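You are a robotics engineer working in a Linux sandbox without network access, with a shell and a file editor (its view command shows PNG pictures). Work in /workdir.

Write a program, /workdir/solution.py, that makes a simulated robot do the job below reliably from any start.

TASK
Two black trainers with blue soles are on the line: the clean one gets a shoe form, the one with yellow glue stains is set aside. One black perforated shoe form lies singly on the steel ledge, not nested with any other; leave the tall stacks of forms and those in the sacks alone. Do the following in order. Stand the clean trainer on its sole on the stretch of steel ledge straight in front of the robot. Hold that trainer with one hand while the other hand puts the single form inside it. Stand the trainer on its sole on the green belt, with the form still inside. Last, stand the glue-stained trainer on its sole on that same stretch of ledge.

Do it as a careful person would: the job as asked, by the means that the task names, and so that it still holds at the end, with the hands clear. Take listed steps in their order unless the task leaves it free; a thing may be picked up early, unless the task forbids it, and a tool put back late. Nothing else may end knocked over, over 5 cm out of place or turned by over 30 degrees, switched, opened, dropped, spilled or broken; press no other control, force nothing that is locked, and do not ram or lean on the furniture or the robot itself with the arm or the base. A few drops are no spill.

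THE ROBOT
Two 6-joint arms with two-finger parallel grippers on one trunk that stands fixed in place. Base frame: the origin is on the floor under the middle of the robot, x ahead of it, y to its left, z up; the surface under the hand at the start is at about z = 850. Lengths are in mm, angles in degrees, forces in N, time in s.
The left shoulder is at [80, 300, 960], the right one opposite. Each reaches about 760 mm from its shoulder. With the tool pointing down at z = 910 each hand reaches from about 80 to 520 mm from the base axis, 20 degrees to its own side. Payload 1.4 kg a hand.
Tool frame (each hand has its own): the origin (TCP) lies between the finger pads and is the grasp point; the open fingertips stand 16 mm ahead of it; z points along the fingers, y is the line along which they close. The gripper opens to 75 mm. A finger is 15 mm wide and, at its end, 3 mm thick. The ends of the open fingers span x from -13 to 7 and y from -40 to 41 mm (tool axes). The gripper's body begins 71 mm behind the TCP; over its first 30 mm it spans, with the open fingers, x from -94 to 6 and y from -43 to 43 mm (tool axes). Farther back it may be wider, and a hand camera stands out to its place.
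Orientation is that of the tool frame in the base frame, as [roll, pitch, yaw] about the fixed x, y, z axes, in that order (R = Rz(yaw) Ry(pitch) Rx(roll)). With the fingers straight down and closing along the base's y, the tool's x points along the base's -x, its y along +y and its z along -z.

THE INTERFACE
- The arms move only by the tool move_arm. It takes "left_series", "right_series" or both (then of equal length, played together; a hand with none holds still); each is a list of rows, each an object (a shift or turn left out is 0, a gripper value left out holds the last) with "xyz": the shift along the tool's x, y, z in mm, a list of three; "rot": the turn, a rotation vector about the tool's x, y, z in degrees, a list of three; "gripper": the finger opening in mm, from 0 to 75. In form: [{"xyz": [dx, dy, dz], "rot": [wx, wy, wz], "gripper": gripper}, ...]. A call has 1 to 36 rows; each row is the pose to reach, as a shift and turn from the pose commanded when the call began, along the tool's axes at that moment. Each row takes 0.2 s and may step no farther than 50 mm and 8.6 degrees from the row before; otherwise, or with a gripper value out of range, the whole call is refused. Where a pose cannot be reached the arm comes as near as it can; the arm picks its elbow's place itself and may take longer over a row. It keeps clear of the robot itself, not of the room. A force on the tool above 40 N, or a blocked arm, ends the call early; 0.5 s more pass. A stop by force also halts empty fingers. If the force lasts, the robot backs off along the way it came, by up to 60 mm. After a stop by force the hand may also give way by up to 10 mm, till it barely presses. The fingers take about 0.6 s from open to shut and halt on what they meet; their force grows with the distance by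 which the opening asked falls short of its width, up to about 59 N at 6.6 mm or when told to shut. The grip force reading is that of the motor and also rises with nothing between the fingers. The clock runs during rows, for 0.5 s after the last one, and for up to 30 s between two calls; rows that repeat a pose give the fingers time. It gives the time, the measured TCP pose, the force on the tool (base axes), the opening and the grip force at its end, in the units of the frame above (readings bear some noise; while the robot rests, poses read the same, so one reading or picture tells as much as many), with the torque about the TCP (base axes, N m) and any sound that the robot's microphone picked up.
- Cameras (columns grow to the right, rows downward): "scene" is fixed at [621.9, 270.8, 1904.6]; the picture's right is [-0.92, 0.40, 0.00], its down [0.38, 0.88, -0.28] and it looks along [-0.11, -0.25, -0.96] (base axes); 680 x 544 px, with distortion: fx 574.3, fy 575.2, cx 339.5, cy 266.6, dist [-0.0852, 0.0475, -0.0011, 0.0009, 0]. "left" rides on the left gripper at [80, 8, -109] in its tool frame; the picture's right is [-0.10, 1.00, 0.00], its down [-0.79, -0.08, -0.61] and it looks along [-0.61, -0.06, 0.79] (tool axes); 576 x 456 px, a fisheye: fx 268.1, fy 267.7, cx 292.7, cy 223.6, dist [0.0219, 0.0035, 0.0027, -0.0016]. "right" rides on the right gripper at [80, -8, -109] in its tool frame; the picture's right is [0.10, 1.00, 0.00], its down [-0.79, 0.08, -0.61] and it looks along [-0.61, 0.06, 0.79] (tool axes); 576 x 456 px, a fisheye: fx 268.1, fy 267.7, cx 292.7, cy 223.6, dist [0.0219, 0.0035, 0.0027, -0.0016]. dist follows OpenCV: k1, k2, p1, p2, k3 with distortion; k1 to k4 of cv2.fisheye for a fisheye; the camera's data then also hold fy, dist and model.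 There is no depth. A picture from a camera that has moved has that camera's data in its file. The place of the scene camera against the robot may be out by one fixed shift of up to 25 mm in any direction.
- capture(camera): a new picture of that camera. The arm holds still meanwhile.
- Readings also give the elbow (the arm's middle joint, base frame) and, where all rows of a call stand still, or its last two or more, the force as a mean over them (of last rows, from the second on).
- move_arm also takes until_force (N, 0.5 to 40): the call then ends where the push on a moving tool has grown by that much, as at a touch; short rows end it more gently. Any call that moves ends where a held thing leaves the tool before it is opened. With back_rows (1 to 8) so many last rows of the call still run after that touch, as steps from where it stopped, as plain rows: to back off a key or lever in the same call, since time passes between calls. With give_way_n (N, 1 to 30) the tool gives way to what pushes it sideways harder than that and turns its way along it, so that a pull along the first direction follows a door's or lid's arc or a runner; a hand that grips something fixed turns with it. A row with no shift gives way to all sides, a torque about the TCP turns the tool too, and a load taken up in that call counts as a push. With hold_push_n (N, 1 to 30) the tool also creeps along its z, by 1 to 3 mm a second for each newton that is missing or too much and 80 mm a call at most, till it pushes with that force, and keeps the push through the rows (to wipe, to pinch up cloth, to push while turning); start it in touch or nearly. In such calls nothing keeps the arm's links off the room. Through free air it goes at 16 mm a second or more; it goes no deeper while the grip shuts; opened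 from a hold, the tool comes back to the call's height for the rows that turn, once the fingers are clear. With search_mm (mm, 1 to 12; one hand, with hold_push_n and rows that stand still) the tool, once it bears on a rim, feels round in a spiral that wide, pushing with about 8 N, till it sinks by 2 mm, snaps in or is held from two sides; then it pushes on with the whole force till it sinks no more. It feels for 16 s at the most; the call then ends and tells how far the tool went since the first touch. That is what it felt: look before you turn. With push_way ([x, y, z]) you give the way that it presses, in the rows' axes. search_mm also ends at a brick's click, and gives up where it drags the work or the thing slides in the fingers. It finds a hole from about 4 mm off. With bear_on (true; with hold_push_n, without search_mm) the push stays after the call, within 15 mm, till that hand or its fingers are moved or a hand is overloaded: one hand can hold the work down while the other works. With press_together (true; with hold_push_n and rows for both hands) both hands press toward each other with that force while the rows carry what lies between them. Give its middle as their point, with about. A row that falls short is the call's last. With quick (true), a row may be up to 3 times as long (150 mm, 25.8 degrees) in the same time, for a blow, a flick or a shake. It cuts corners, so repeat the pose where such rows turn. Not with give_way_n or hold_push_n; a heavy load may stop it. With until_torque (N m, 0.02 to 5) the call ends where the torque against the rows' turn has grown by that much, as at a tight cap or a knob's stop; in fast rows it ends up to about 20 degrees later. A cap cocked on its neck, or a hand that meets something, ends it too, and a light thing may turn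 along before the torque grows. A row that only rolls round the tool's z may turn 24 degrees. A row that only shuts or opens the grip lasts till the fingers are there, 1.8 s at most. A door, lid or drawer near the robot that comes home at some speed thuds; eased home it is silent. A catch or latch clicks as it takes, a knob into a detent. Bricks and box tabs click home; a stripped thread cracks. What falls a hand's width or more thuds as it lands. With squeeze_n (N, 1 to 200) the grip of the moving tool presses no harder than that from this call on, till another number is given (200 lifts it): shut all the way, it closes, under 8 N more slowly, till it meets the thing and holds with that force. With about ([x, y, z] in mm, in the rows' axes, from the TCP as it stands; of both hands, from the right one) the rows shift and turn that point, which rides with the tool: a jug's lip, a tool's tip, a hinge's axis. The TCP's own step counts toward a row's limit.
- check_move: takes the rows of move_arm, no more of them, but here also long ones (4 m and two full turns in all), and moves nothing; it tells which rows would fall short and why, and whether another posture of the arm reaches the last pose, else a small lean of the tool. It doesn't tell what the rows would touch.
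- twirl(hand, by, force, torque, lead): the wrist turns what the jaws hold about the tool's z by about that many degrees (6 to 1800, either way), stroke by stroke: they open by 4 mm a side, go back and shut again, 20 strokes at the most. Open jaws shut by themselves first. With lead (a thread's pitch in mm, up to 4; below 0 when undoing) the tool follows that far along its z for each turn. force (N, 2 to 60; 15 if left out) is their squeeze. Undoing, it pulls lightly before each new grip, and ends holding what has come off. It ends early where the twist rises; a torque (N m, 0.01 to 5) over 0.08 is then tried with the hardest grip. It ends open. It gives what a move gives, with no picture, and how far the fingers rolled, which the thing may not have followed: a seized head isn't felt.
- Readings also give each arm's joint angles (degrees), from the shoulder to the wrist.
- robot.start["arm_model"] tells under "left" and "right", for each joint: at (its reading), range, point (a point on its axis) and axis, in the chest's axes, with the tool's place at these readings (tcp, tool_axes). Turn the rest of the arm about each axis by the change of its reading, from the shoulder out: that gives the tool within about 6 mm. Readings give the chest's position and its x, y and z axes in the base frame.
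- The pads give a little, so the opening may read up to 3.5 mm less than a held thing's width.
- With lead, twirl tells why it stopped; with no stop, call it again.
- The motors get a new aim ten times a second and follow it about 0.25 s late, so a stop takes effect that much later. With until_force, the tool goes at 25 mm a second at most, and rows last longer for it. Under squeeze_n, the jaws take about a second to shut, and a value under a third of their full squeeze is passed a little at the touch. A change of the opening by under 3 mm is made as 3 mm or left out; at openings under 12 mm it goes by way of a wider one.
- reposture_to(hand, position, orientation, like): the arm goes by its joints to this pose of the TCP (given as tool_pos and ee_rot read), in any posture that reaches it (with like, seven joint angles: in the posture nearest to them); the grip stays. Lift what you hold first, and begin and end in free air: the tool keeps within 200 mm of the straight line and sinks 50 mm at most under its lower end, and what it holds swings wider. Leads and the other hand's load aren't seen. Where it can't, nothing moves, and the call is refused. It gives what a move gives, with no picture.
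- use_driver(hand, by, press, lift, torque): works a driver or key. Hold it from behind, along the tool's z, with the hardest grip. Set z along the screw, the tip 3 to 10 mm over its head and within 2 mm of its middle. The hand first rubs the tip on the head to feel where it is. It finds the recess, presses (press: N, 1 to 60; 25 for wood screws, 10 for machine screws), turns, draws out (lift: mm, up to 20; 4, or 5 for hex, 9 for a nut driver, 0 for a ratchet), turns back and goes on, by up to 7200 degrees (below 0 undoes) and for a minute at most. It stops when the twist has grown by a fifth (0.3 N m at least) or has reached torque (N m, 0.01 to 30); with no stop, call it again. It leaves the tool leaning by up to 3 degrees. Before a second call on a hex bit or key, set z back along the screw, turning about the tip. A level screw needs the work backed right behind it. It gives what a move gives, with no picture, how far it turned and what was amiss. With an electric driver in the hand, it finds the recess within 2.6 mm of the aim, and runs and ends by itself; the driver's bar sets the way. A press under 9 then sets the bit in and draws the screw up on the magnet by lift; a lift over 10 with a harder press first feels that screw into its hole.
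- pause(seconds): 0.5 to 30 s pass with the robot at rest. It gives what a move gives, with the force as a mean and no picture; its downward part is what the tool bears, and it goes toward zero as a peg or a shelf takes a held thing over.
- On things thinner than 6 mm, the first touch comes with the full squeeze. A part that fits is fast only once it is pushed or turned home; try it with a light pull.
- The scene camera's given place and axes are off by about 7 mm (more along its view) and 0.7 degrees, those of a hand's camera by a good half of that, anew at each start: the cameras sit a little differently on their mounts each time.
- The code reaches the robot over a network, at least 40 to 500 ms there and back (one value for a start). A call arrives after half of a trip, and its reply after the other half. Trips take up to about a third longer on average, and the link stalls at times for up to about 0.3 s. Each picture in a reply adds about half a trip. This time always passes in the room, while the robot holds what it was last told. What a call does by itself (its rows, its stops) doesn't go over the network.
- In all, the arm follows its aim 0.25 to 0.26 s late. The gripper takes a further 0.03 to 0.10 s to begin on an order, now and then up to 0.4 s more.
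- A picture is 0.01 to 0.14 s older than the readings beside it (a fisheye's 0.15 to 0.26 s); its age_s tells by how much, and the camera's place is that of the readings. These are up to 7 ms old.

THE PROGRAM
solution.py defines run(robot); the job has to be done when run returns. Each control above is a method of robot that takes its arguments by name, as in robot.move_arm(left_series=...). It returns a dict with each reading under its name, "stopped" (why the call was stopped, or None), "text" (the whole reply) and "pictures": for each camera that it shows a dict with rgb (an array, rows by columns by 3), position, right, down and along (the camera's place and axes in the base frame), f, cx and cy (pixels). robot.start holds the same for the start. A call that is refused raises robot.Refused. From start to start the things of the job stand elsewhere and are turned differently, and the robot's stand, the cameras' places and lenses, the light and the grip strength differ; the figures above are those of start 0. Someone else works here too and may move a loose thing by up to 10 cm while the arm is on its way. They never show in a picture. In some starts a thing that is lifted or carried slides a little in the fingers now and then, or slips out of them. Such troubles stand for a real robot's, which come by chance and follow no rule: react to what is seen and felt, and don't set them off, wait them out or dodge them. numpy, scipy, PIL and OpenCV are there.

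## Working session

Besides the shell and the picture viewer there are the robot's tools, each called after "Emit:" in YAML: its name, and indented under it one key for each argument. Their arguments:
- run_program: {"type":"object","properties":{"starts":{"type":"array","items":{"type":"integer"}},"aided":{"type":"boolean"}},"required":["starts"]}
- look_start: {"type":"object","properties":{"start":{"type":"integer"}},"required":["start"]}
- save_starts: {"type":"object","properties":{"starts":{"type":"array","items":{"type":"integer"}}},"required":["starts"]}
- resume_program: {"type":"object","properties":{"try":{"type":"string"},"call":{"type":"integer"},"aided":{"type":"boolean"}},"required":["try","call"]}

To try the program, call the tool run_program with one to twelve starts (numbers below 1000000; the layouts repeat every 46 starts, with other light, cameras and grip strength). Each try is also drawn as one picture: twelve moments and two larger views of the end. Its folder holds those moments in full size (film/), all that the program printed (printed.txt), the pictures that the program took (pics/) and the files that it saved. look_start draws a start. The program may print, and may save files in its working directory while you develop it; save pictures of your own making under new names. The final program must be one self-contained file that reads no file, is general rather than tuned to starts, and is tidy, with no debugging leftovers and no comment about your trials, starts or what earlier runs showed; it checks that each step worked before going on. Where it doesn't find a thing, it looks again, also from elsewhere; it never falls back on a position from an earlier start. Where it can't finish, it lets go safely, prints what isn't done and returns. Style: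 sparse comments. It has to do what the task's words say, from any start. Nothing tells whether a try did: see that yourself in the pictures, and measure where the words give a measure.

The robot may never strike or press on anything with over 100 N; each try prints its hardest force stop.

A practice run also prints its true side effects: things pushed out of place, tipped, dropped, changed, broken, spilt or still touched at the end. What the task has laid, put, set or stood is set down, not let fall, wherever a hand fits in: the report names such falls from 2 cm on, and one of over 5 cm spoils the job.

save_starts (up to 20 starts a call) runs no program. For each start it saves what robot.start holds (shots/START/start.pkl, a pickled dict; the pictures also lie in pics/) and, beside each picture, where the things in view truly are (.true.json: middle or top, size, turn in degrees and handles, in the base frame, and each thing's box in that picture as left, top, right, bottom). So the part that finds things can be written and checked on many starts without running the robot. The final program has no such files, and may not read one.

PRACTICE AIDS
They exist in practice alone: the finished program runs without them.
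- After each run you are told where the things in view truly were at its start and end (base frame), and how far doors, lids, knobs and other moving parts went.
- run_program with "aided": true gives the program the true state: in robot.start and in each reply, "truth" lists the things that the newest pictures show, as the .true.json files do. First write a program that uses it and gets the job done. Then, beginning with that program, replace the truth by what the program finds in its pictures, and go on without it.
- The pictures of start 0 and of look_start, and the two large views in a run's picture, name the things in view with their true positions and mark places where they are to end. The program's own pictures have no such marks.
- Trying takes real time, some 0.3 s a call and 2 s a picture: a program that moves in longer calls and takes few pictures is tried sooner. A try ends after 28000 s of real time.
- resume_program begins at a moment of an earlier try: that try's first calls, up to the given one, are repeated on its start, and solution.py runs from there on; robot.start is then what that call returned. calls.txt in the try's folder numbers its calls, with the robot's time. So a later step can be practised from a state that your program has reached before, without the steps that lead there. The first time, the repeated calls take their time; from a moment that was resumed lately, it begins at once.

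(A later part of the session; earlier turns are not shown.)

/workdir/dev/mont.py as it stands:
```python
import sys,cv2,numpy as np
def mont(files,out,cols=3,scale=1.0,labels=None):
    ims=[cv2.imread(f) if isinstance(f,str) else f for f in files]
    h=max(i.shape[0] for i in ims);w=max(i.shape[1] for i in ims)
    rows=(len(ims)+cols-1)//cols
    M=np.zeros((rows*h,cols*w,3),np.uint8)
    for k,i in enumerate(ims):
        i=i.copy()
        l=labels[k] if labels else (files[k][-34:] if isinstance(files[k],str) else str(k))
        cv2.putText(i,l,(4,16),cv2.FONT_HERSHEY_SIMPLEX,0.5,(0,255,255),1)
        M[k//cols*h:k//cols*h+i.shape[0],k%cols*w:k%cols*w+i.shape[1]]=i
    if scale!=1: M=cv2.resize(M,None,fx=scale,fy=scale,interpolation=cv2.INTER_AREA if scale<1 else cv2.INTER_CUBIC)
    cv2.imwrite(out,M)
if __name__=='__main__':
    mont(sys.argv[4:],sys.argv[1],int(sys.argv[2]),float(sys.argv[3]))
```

View /workdir/view/m1.png

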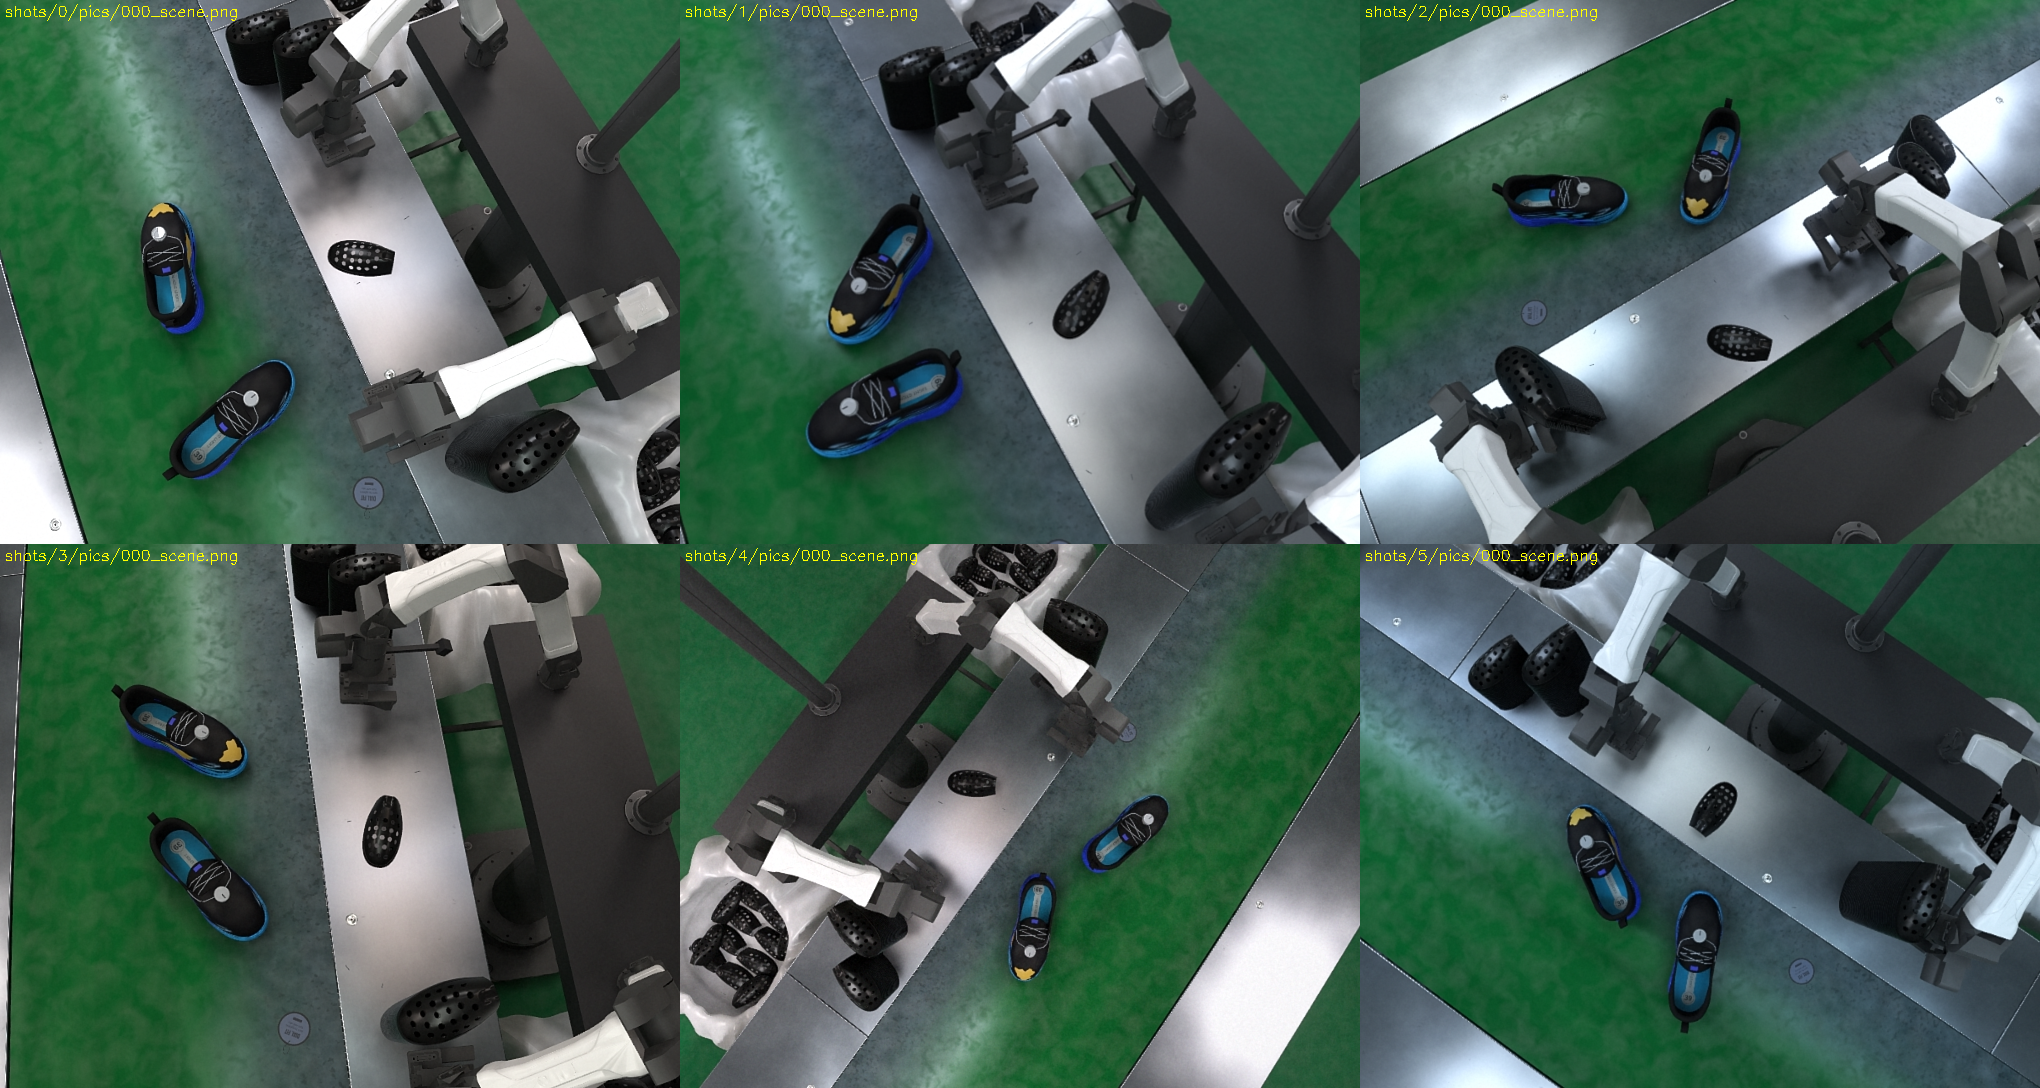

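View /workdir/view/m2.png

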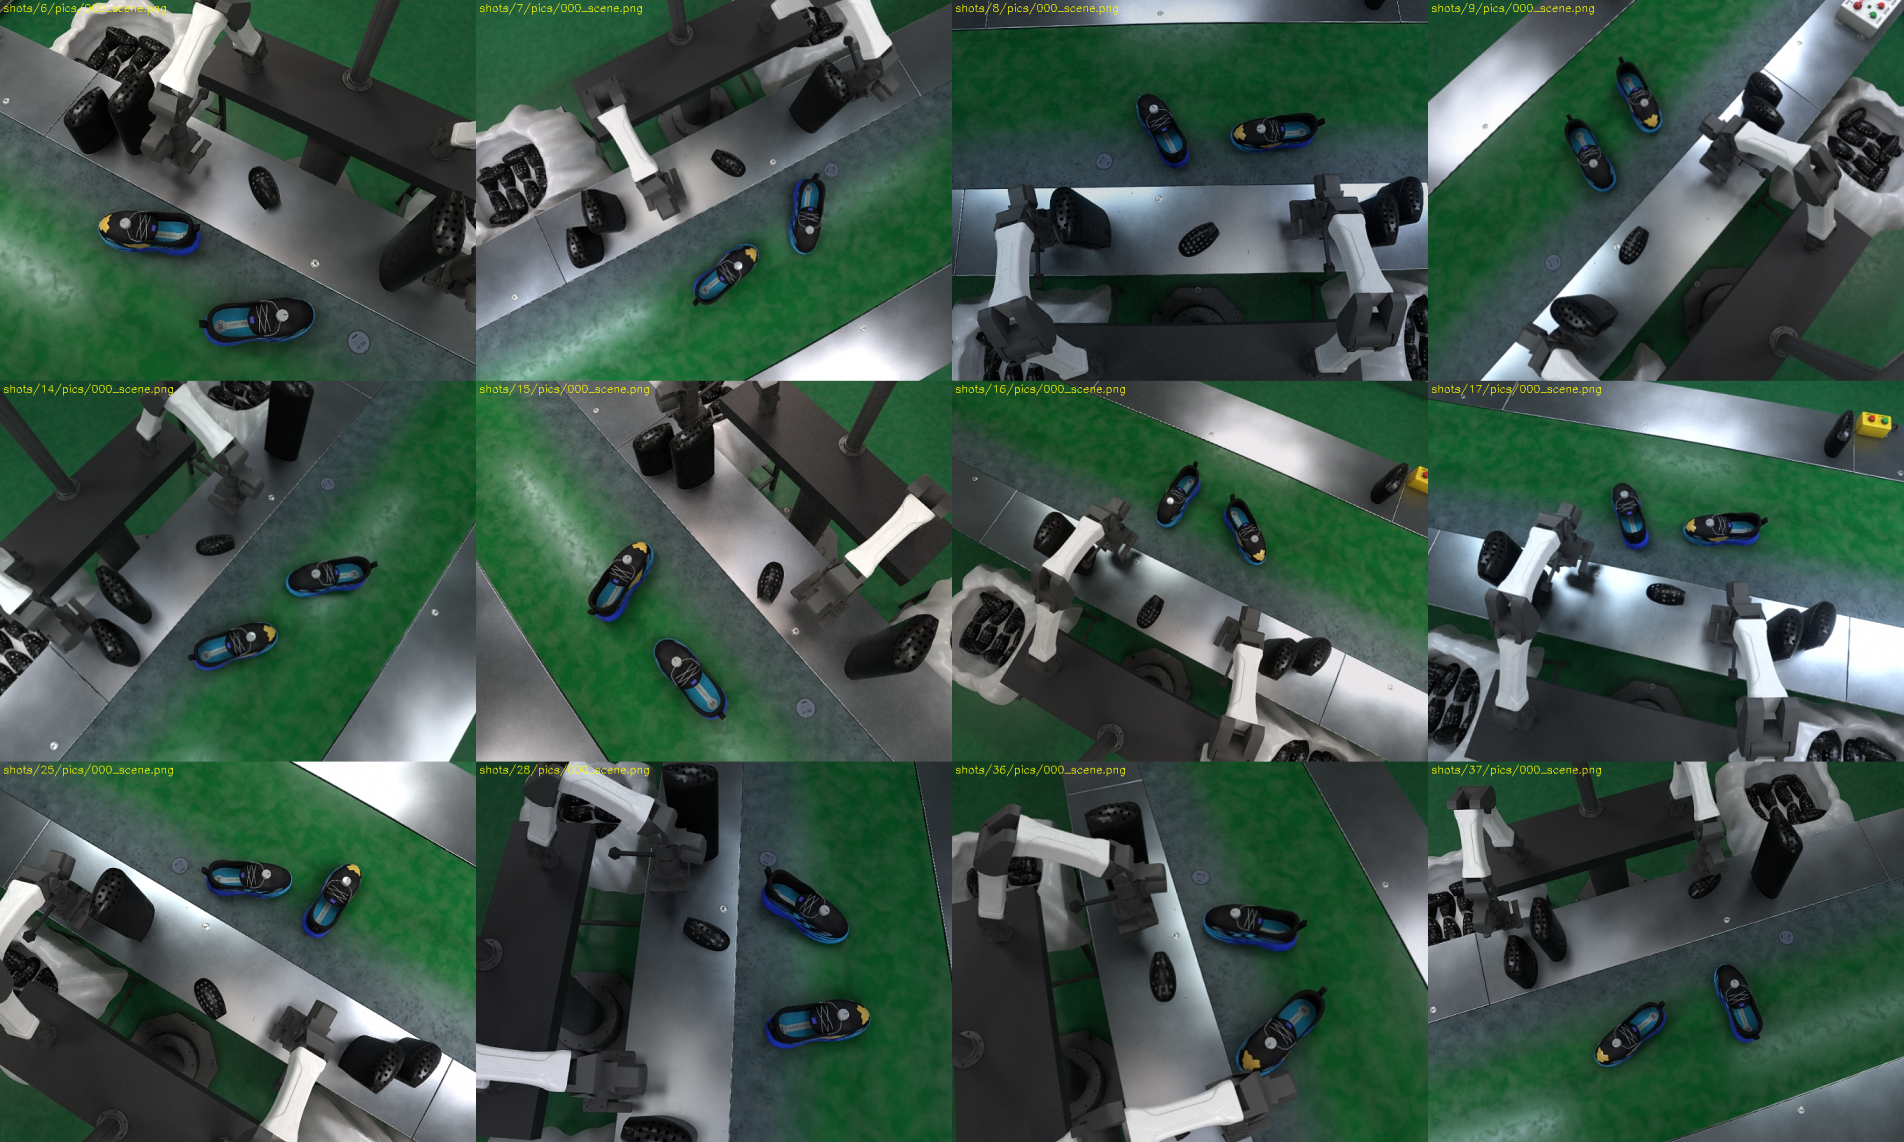

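```bash
cd /workdir; cat > dev/crops.py <<'E'
import json,cv2,numpy as np,sys
sys.path.insert(0,'dev')
from mont import mont
ims=[];lab=[]
c=[]
for s in range(60):
    for cam in('left','right'):
        try:t=json.load(open(f'shots/{s}/pics/000_{cam}.true.json'))['things']
        except: continue
        for x in t:
            if 'trainer' in x['name'] and 'box' in x:
                b=x['box']; c.append(((b[2]-b[0])*(b[3]-b[1]),s,cam,b))
c.sort(reverse=True)
for a,s,cam,b in c[:12]:
    im=cv2.imread(f'shots/{s}/pics/000_{cam}.png')
    cx,cy=(b[0]+b[2])//2,(b[1]+b[3])//2
    cr=cv2.getRectSubPix(im,(200,150),(cx,cy))
    cr=(255*(cr/255.)**0.6).astype(np.uint8)
    ims.append(cv2.resize(cr[::-1,::-1],None,fx=2.4,fy=2.4,interpolation=cv2.INTER_CUBIC));lab.append(f'{s}{cam}')
mont(ims,'view/c1.png',4,1,lab)
ims=[];lab=[]
for s in (1,3,6,12,26,41,56,31):
    t=json.load(open(f'shots/{s}/pics/000_scene.true.json'))['things']
    im=cv2.imread(f'shots/{s}/pics/000_scene.png')
    for x in t:
        if x['name']=='trainer':
            b=x['box'];cx,cy=(b[0]+b[2])//2,(b[1]+b[3])//2
            cr=cv2.getRectSubPix(im,(190,190),(cx,cy))
            cr=(255*(cr/255.)**0.55).astype(np.uint8)
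            ims.append(cv2.resize(cr,None,fx=2.5,fy=2.5,interpolation=cv2.INTER_CUBIC));lab.append(f'{s}')
mont(ims,'view/c2.png',4,1,lab)
E
python3 dev/crops.py
```

```text
(no output)
```

View /workdir/view/c1.png

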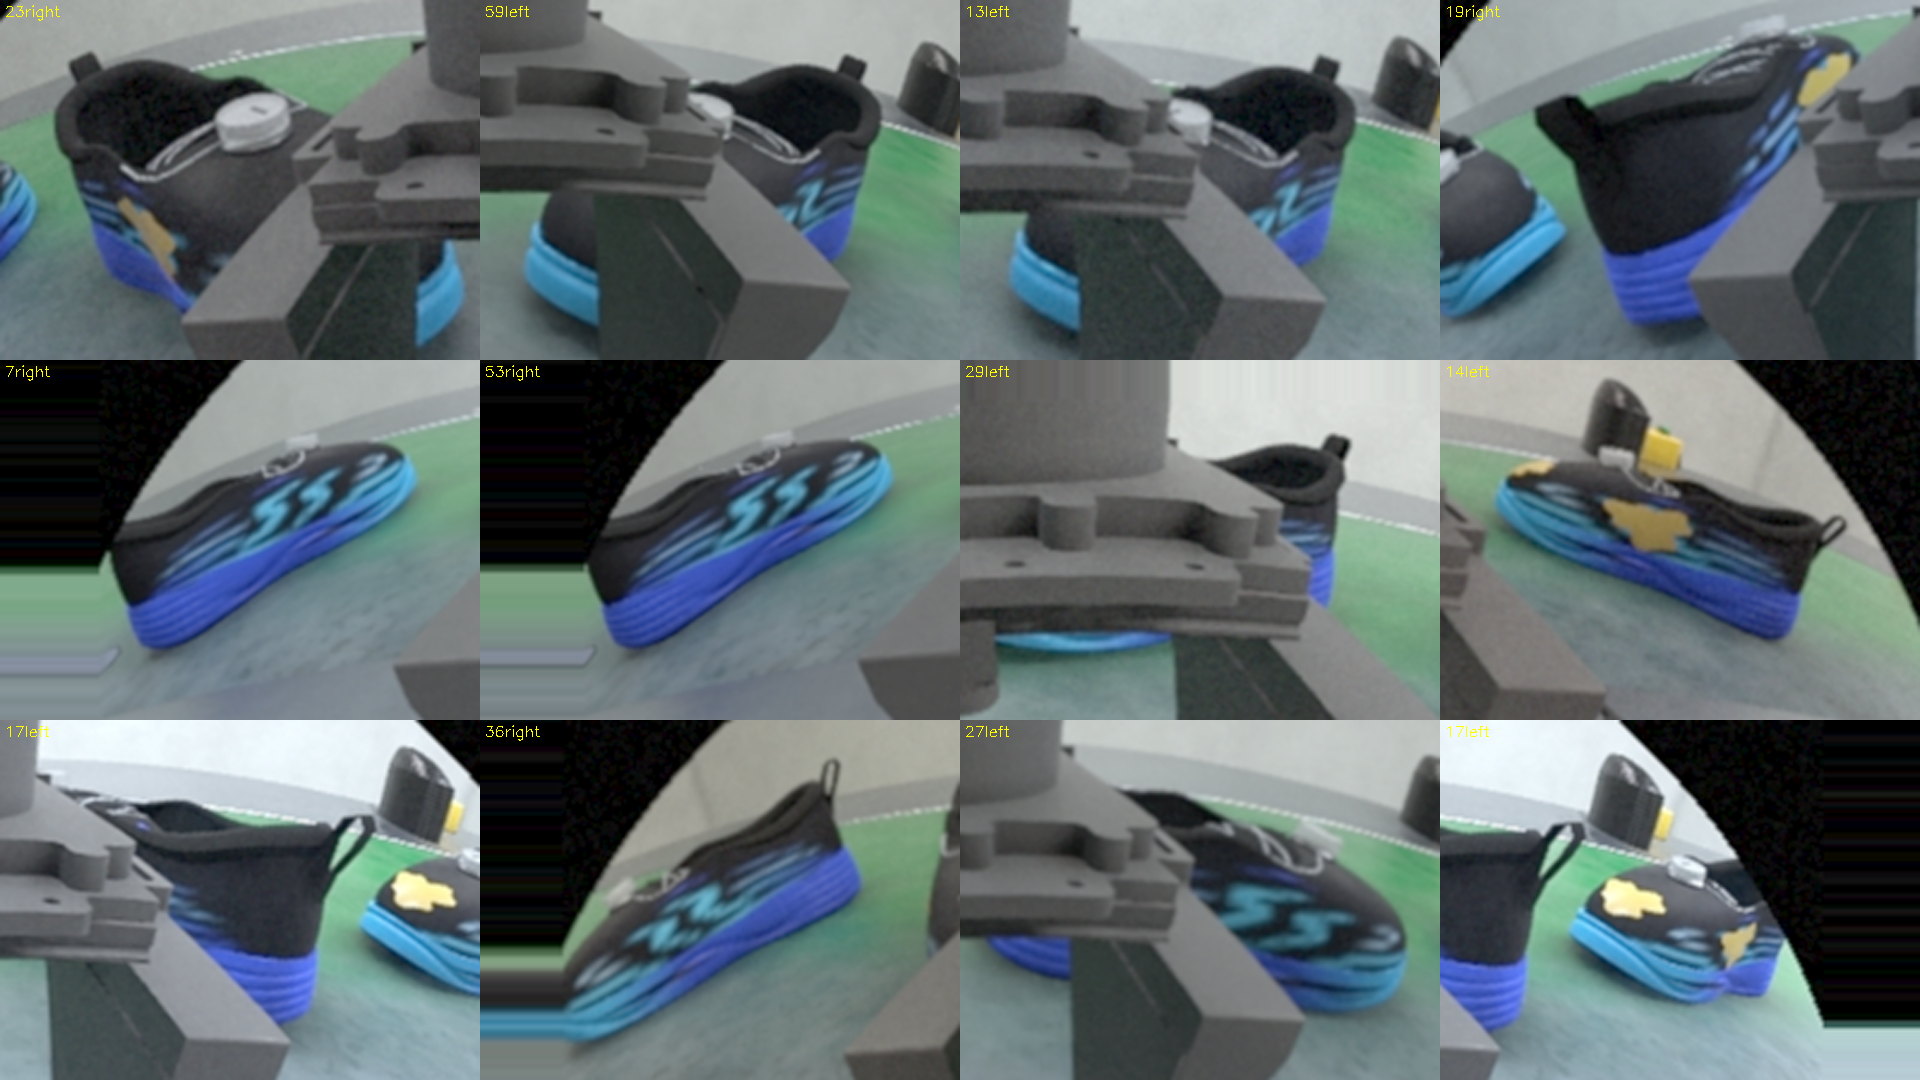

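View /workdir/view/c2.png

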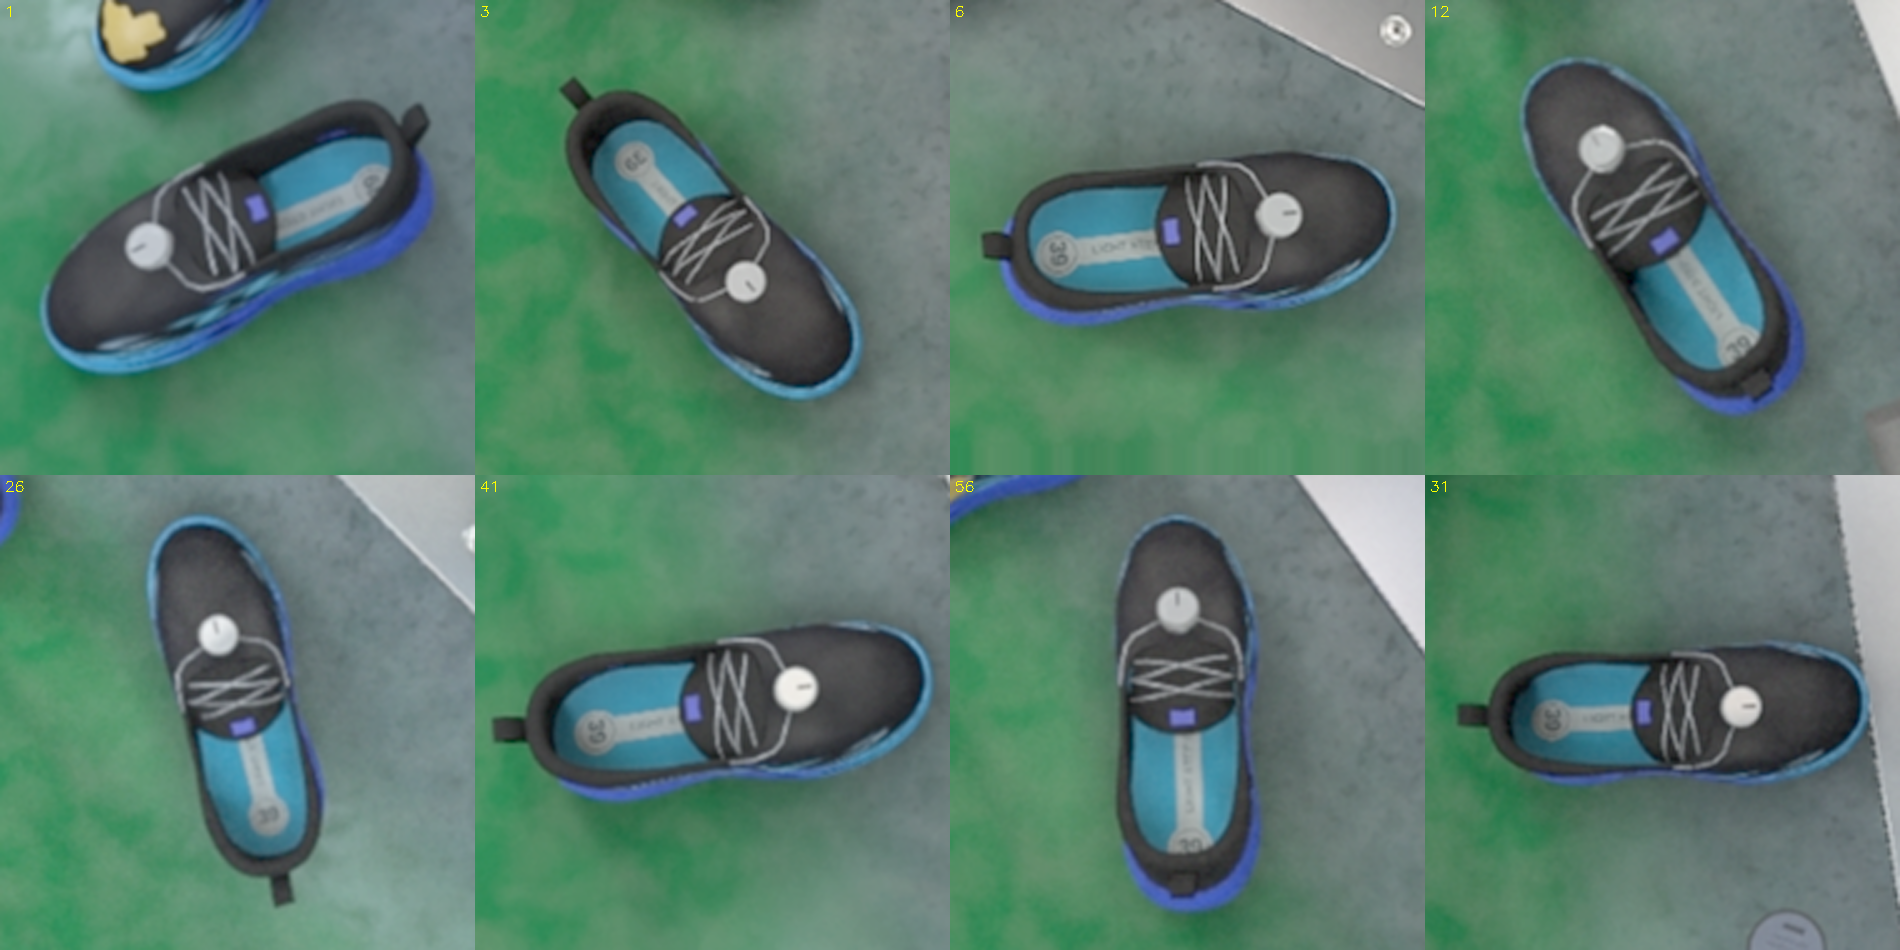

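```bash
cd /workdir
cat > dev/reach.py <<'E'
import json,numpy as np
out=[]
for s in range(46):
    try:t=json.load(open(f'shots/{s}/pics/000_scene.true.json'))['things']
    except: continue
    yl=[x for x in t if x['name']=='steel ledge'][0]['top']
    for x in t:
        if 'trainer' in x['name']:
            c=np.array(x['centre'][:2]);h=x['yaw']+90
            r=[]
            for sy in (300,-300):
                v=c-[60,sy];d=np.hypot(*v)-20;a=np.degrees(np.arctan2(v[1],v[0]))
                rel=(h-a+180)%360-180
                gap=(yl[1]+346)-(sy+v[1]*(yl[0]+6-60)/v[0]) if sy>0 else (sy+v[1]*(yl[0]-3-60)/v[0])-(yl[1]-395)
                r.append((d,rel,gap))
            out.append((min(r[0][0],r[1][0]),s,x['name'][:4],r))
for d,s,n,r in sorted(out,reverse=True)[:56]:
    print(s,n,'L d%.0f rel%.0f gap%.0f'%r[0],' R d%.0f rel%.0f gap%.0f'%r[1])
E
python3 dev/reach.py
```

```text
43 glue L d904 rel26 gap241  R d760 rel-14 gap191
2 trai L d754 rel-106 gap86  R d842 rel-149 gap349
18 trai L d753 rel155 gap199  R d825 rel112 gap240
40 glue L d839 rel39 gap205  R d753 rel-4 gap234
22 trai L d753 rel164 gap120  R d928 rel124 gap307
25 glue L d901 rel31 gap229  R d752 rel-10 gap244
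15 glue L d827 rel-129 gap398  R d752 rel-172 gap43
14 trai L d751 rel-134 gap299  R d953 rel-172 gap128
9 trai L d782 rel-175 gap173  R d751 rel140 gap276
0 glue L d840 rel-71 gap308  R d750 rel-113 gap132
11 trai L d750 rel150 gap73  R d856 rel107 gap362
34 trai L d750 rel4 gap245  R d892 rel-36 gap185
32 trai L d748 rel20 gap253  R d881 rel-22 gap180
15 trai L d747 rel-83 gap229  R d912 rel-123 gap201
28 glue L d843 rel43 gap293  R d745 rel0 gap188
16 glue L d816 rel-99 gap298  R d745 rel-143 gap147
44 trai L d740 rel175 gap184  R d964 rel138 gap247
1 trai L d764 rel22 gap171  R d740 rel-24 gap284
37 glue L d810 rel-40 gap398  R d740 rel-84 gap49
32 glue L d811 rel179 gap399  R d739 rel135 gap48
16 trai L d739 rel-178 gap148  R d881 rel141 gap287
39 glue L d856 rel-156 gap232  R d734 rel162 gap211
34 glue L d810 rel-1 gap403  R d734 rel-45 gap45
30 trai L d733 rel47 gap140  R d821 rel3 gap305
24 glue L d926 rel-116 gap285  R d730 rel-156 gap156
3 trai L d730 rel148 gap144  R d750 rel101 gap316
0 trai L d730 rel-151 gap155  R d865 rel167 gap284
22 glue L d804 rel-78 gap305  R d727 rel-123 gap147
9 glue L d938 rel-162 gap300  R d725 rel159 gap144
42 trai L d746 rel-164 gap174  R d724 rel150 gap289
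30 glue L d836 rel-76 gap280  R d722 rel-120 gap170
44 glue L d721 rel-34 gap331  R d761 rel-81 gap129
37 trai L d721 rel-176 gap222  R d901 rel143 gap218
25 trai L d720 rel-39 gap110  R d747 rel-86 gap397
40 trai L d720 rel-161 gap99  R d800 rel154 gap353
4 trai L d715 rel85 gap166  R d839 rel41 gap281
28 trai L d714 rel-23 gap124  R d840 rel-66 gap365
33 trai L d713 rel80 gap178  R d778 rel34 gap323
39 trai L d712 rel97 gap107  R d784 rel51 gap350
35 trai L d708 rel20 gap105  R d721 rel-28 gap368
3 glue L d896 rel-175 gap285  R d707 rel144 gap166
29 trai L d707 rel122 gap148  R d857 rel79 gap300
31 glue L d852 rel-95 gap254  R d707 rel-137 gap199
11 glue L d818 rel85 gap233  R d706 rel41 gap225
14 glue L d741 rel86 gap489  R d703 rel39 gap-18
41 trai L d701 rel-178 gap114  R d768 rel136 gap350
24 trai L d725 rel174 gap182  R d701 rel126 gap293
7 glue L d882 rel140 gap237  R d695 rel98 gap220
43 trai L d694 rel3 gap97  R d785 rel-43 gap366
10 trai L d694 rel-97 gap162  R d704 rel-147 gap320
17 glue L d809 rel135 gap341  R d691 rel90 gap123
5 trai L d688 rel-137 gap117  R d755 rel175 gap354
7 trai L d687 rel-17 gap71  R d750 rel-64 gap401
26 glue L d874 rel-55 gap289  R d687 rel-97 gap171
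20 glue L d779 rel46 gap226  R d686 rel-0 gap243
35 glue L d855 rel142 gap229  R d683 rel99 gap234
```

```bash
cd /workdir; cat > dev/kin.py <<'E'
import numpy as np
from scipy.spatial.transform import Rotation as Rot

SIDE = {"left": 1, "right": -1}
UP = np.array([0.0, 0.0, 1.0])


def unit(v):
    return np.asarray(v, float) / np.linalg.norm(v)


def turn(axis, deg):
    return Rot.from_rotvec(unit(axis) * np.radians(deg)).as_matrix()


def pose(R, p):
    T = np.eye(4)
    T[:3, :3], T[:3, 3] = R, p
    return T


def tool(p, azimuth, pitch, roll=0.0):
    """Fingers toward azimuth, pitch degrees below level; roll 0 closes level, camera below."""
    R = turn(UP, azimuth) @ turn([0, 1, 0], 90 + pitch) @ turn(UP, roll)
    return pose(R, p)


UPPER, FORE, BEND = 264.0, 252.2, 13.76
WRIST, TCP = 73.8, np.array([43.3, 0.0, 166.7])
LOW = np.array([-148.0, -88, 2, -88, -88, -118])
HIGH = np.array([173.0, 118, 175, 88, 88, 118])


def fk(hand, q):
    """q: yaw (about +z), shoulder, elbow, wrist pitch, wrist yaw, roll."""
    base = np.array([60.0, 300 * SIDE[hand], 960])
    R = turn(UP, q[0])
    sh = base + R @ [20, 0, 0]
    el = sh + R @ turn([0, 1, 0], q[1]) @ [0, 0, UPPER]
    wr = el + R @ turn([0, 1, 0], q[1] + q[2] - BEND) @ [0, 0, FORE]
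    R = R @ turn([0, 1, 0], q[1] + q[2] + q[3])
    w = wr + R @ [0, 0, WRIST]
    R = R @ turn([-1, 0, 0], q[4]) @ turn(UP, q[5])
    return pose(R, w + R @ TCP), np.array([sh, el, wr, w])


def ik(hand, T):
    R, p = T[:3, :3], T[:3, 3]
    w = p - R @ TCP - [60.0, 300 * SIDE[hand], 960]
    q0 = np.degrees(np.arctan2(w[1], w[0]))
    R = turn(UP, -q0) @ R
    z = R[:, 2]
    yaw = np.degrees(np.arcsin(np.clip(z[1], -1, 1)))
    pitch = np.degrees(np.arctan2(z[0], z[2])) % 360
    M = (turn([0, 1, 0], pitch) @ turn([-1, 0, 0], yaw)).T @ R
    roll = np.degrees(np.arctan2(M[1, 0], M[0, 0]))
    r = np.hypot(w[0], w[1]) - 20 - WRIST * np.sin(np.radians(pitch))
    h = w[2] - WRIST * np.cos(np.radians(pitch))
    d = np.hypot(r, h)
    c = (d * d - UPPER**2 - FORE**2) / (2 * UPPER * FORE)
    e = np.arccos(np.clip(c, -1, 1))
    q1 = np.degrees(np.arctan2(r, h) - np.arctan2(FORE * np.sin(e), UPPER + FORE * np.cos(e)))
    q2 = np.degrees(e) + BEND
    q = np.array([q0, q1, q2, pitch - q1 - q2, yaw, roll])
    return q, UPPER + FORE - d, np.minimum(q - LOW, HIGH - q).min()
E
cat > dev/t_kin.py <<'E'
import sys,pickle;sys.path.insert(0,'dev')
from kin import *
np.set_printoptions(precision=1,suppress=True)
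for s in (0,1,14,15,19):
    d=pickle.load(open(f'shots/{s}/start.pkl','rb'))
    for h in SIDE:
        T=pose(Rot.from_euler('xyz',d[h+'_ee_rot'],degrees=True).as_matrix(),d[h+'_tool_pos'])
        q,m,l=ik(h,T)
        print(h,q,d[h+'_joint angles'],fk(h,q)[0][:3,3]-T[:3,3],fk(h,q)[1][1],d[h+'_elbow'])
print(tool([0,0,0],0,90))
E
python3 dev/t_kin.py
```

```text
left [-0.1 52.1 49.9 77.7  0.4  0.3] [0.1, 52.4, 0.0, 49.5, 77.8, 90.4, -0.3] [-0.  0.  0.] [ 288.4  299.6 1122. ] [289.0, 300.0, 1120.8]
right [11.7 26.3 94.  59.7  0.2 11.7] [11.7, 26.5, 0.0, 93.9, 59.7, 89.8, 11.7] [-0.  0.  0.] [ 194.3 -272.2 1196.6] [194.9, -271.9, 1196.1]
left [16.7 25.7 94.3 59.3  0.3 17. ] [-16.7, 25.8, 0.0, 94.2, 59.3, 90.3, -16.9] [ 0.  0. -0.] [ 188.8  338.6 1197.9] [188.8, 338.8, 1198.0]
right [-0.3 26.7 93.4 59.8  0.4 -0.4] [-0.3, 26.8, 0.0, 93.3, 59.8, 89.6, -0.4] [-0.  0.  0.] [ 198.5 -300.8 1195.9] [198.9, -301.2, 1196.0]
left [ 0.2 26.6 93.2 59.9  0.3  0.3] [-0.3, 26.7, 0.0, 93.1, 59.8, 90.3, -0.3] [ 0.  0. -0.] [ 198.2  300.6 1196.1] [199.0, 300.8, 1195.8]
right [ -0.2   7.7 118.5  53.5  -0.3  -0.2] [-0.2, 7.9, 0.0, 118.3, 53.5, 90.3, -0.2] [0. 0. 0.] [ 115.4 -300.2 1221.6] [116.1, -299.9, 1221.1]
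left [-0.2 26.5 93.2 60.2  0.4  0.3] [0.2, 26.7, 0.0, 93.1, 60.2, 90.4, -0.3] [0. 0. 0.] [ 198.   299.5 1196.2] [198.0, 299.1, 1196.0]
right [-15.5   7.1 119.3  53.6  -0.4 -15.4] [-15.4, 7.2, 0.0, 119.1, 53.5, 90.4, -15.3] [0. 0. 0.] [ 110.6 -314.  1222. ] [110.8, -314.0, 1222.0]
left [-12.2  26.1  93.8  59.7   0.3 -11.6] [12.2, 26.2, 0.0, 93.6, 59.7, 90.3, 11.6] [ 0. -0.  0.] [ 192.9  271.2 1197.2] [192.8, 271.0, 1196.9]
right [ 0.2 52.1 53.4 74.2  0.3 -0.3] [0.2, 52.4, 0.0, 53.1, 74.4, 89.7, -0.3] [0. 0. 0.] [ 288.4 -299.3 1122.1] [289.0, -299.0, 1120.9]
[[-1.  0.  0.  0.]
 [ 0.  1.  0.  0.]
 [-0.  0. -1.  0.]
 [ 0.  0.  0.  1.]]
```

```bash
cd /workdir; cat > dev/cam.py <<'E'
import numpy as np,cv2,json,pickle
def cam_R(c): return np.array([c['right'],c['down'],c['along']],float)
def project(c,P,R=None,t=None):
    R=cam_R(c) if R is None else R; t=np.array(c['position']) if t is None else t
    X=(np.atleast_2d(P)-t)@R.T; d=c['dist']
    if c['model']=='fisheye':
        r=np.hypot(X[:,0],X[:,1])+1e-9; th=np.arctan2(r,X[:,2]); t2=th*th
        s=th*(1+t2*(d[0]+t2*(d[1]+t2*(d[2]+t2*d[3]))))/r
        x,y=X[:,0]*s,X[:,1]*s
    else:
        a,b=X[:,0]/X[:,2],X[:,1]/X[:,2]; r2=a*a+b*b; k=1+r2*(d[0]+r2*(d[1]+r2*d[4]))
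        x=a*k+2*d[2]*a*b+d[3]*(r2+2*a*a); y=b*k+d[2]*(r2+2*b*b)+2*d[3]*a*b
    return np.c_[c['f']*x+c['cx'],c['fy']*y+c['cy']]
def rays(c,uv):
    uv=np.atleast_2d(uv).astype(float); x=(uv[:,0]-c['cx'])/c['f']; y=(uv[:,1]-c['cy'])/c['fy']; d=c['dist']
    if c['model']=='fisheye':
        rd=np.hypot(x,y)+1e-9; th=rd.copy()
        for _ in range(10):
            t2=th*th; th=rd/(1+t2*(d[0]+t2*(d[1]+t2*(d[2]+t2*d[3]))))
        return np.c_[np.sin(th)*x/rd,np.sin(th)*y/rd,np.cos(th)]
    K=np.array([[c['f'],0,c['cx']],[0,c['fy'],c['cy']],[0,0,1]])
    n=cv2.undistortPoints(uv[:,None],K,np.array(d,float))[:,0]
    v=np.c_[n,np.ones(len(n))]; return v/np.linalg.norm(v,axis=1)[:,None]
def start(s): return pickle.load(open(f'shots/{s}/start.pkl','rb'))
def truth(s,cam='scene'): return json.load(open(f'shots/{s}/pics/000_{cam}.true.json'))['things']
E
cat > dev/t_st.py <<'E'
import sys;sys.path.insert(0,'dev')
from cam import *
from mont import mont
ims=[]
for s in (14,15,37,25,9,8):
    c=start(s)['pictures']['scene'];im=(255*(c['rgb'][...,::-1]/255.)**0.6).astype(np.uint8).copy()
    t=truth(s);x0,yl,_=[x for x in t if x['name']=='steel ledge'][0]['top']
    for x,y in ((x0+6,yl+346),(x0-3,yl-395),(x0+57,yl-507)):
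        for z in range(850,1250,50):
            u=project(c,[x,y,z])[0];cv2.circle(im,tuple(int(a) for a in u),2,(0,0,255) if z%100 else (0,255,255),-1)
    for x in (x0-125,x0+125):
        for u in project(c,[[x,y,850] for y in range(-600,700,20)]): cv2.circle(im,tuple(int(a) for a in u),1,(255,0,255),-1)
    for x in t:
        if 'trainer' in x['name']: cv2.circle(im,tuple(int(a) for a in project(c,x['centre'])[0]),2,(0,0,255),-1)
    ims.append(im)
mont(ims,'view/a.png',3,1,list(map(str,(14,15,37,25,9,8))))
E
python3 dev/t_st.py
```

```text
(no output)
```

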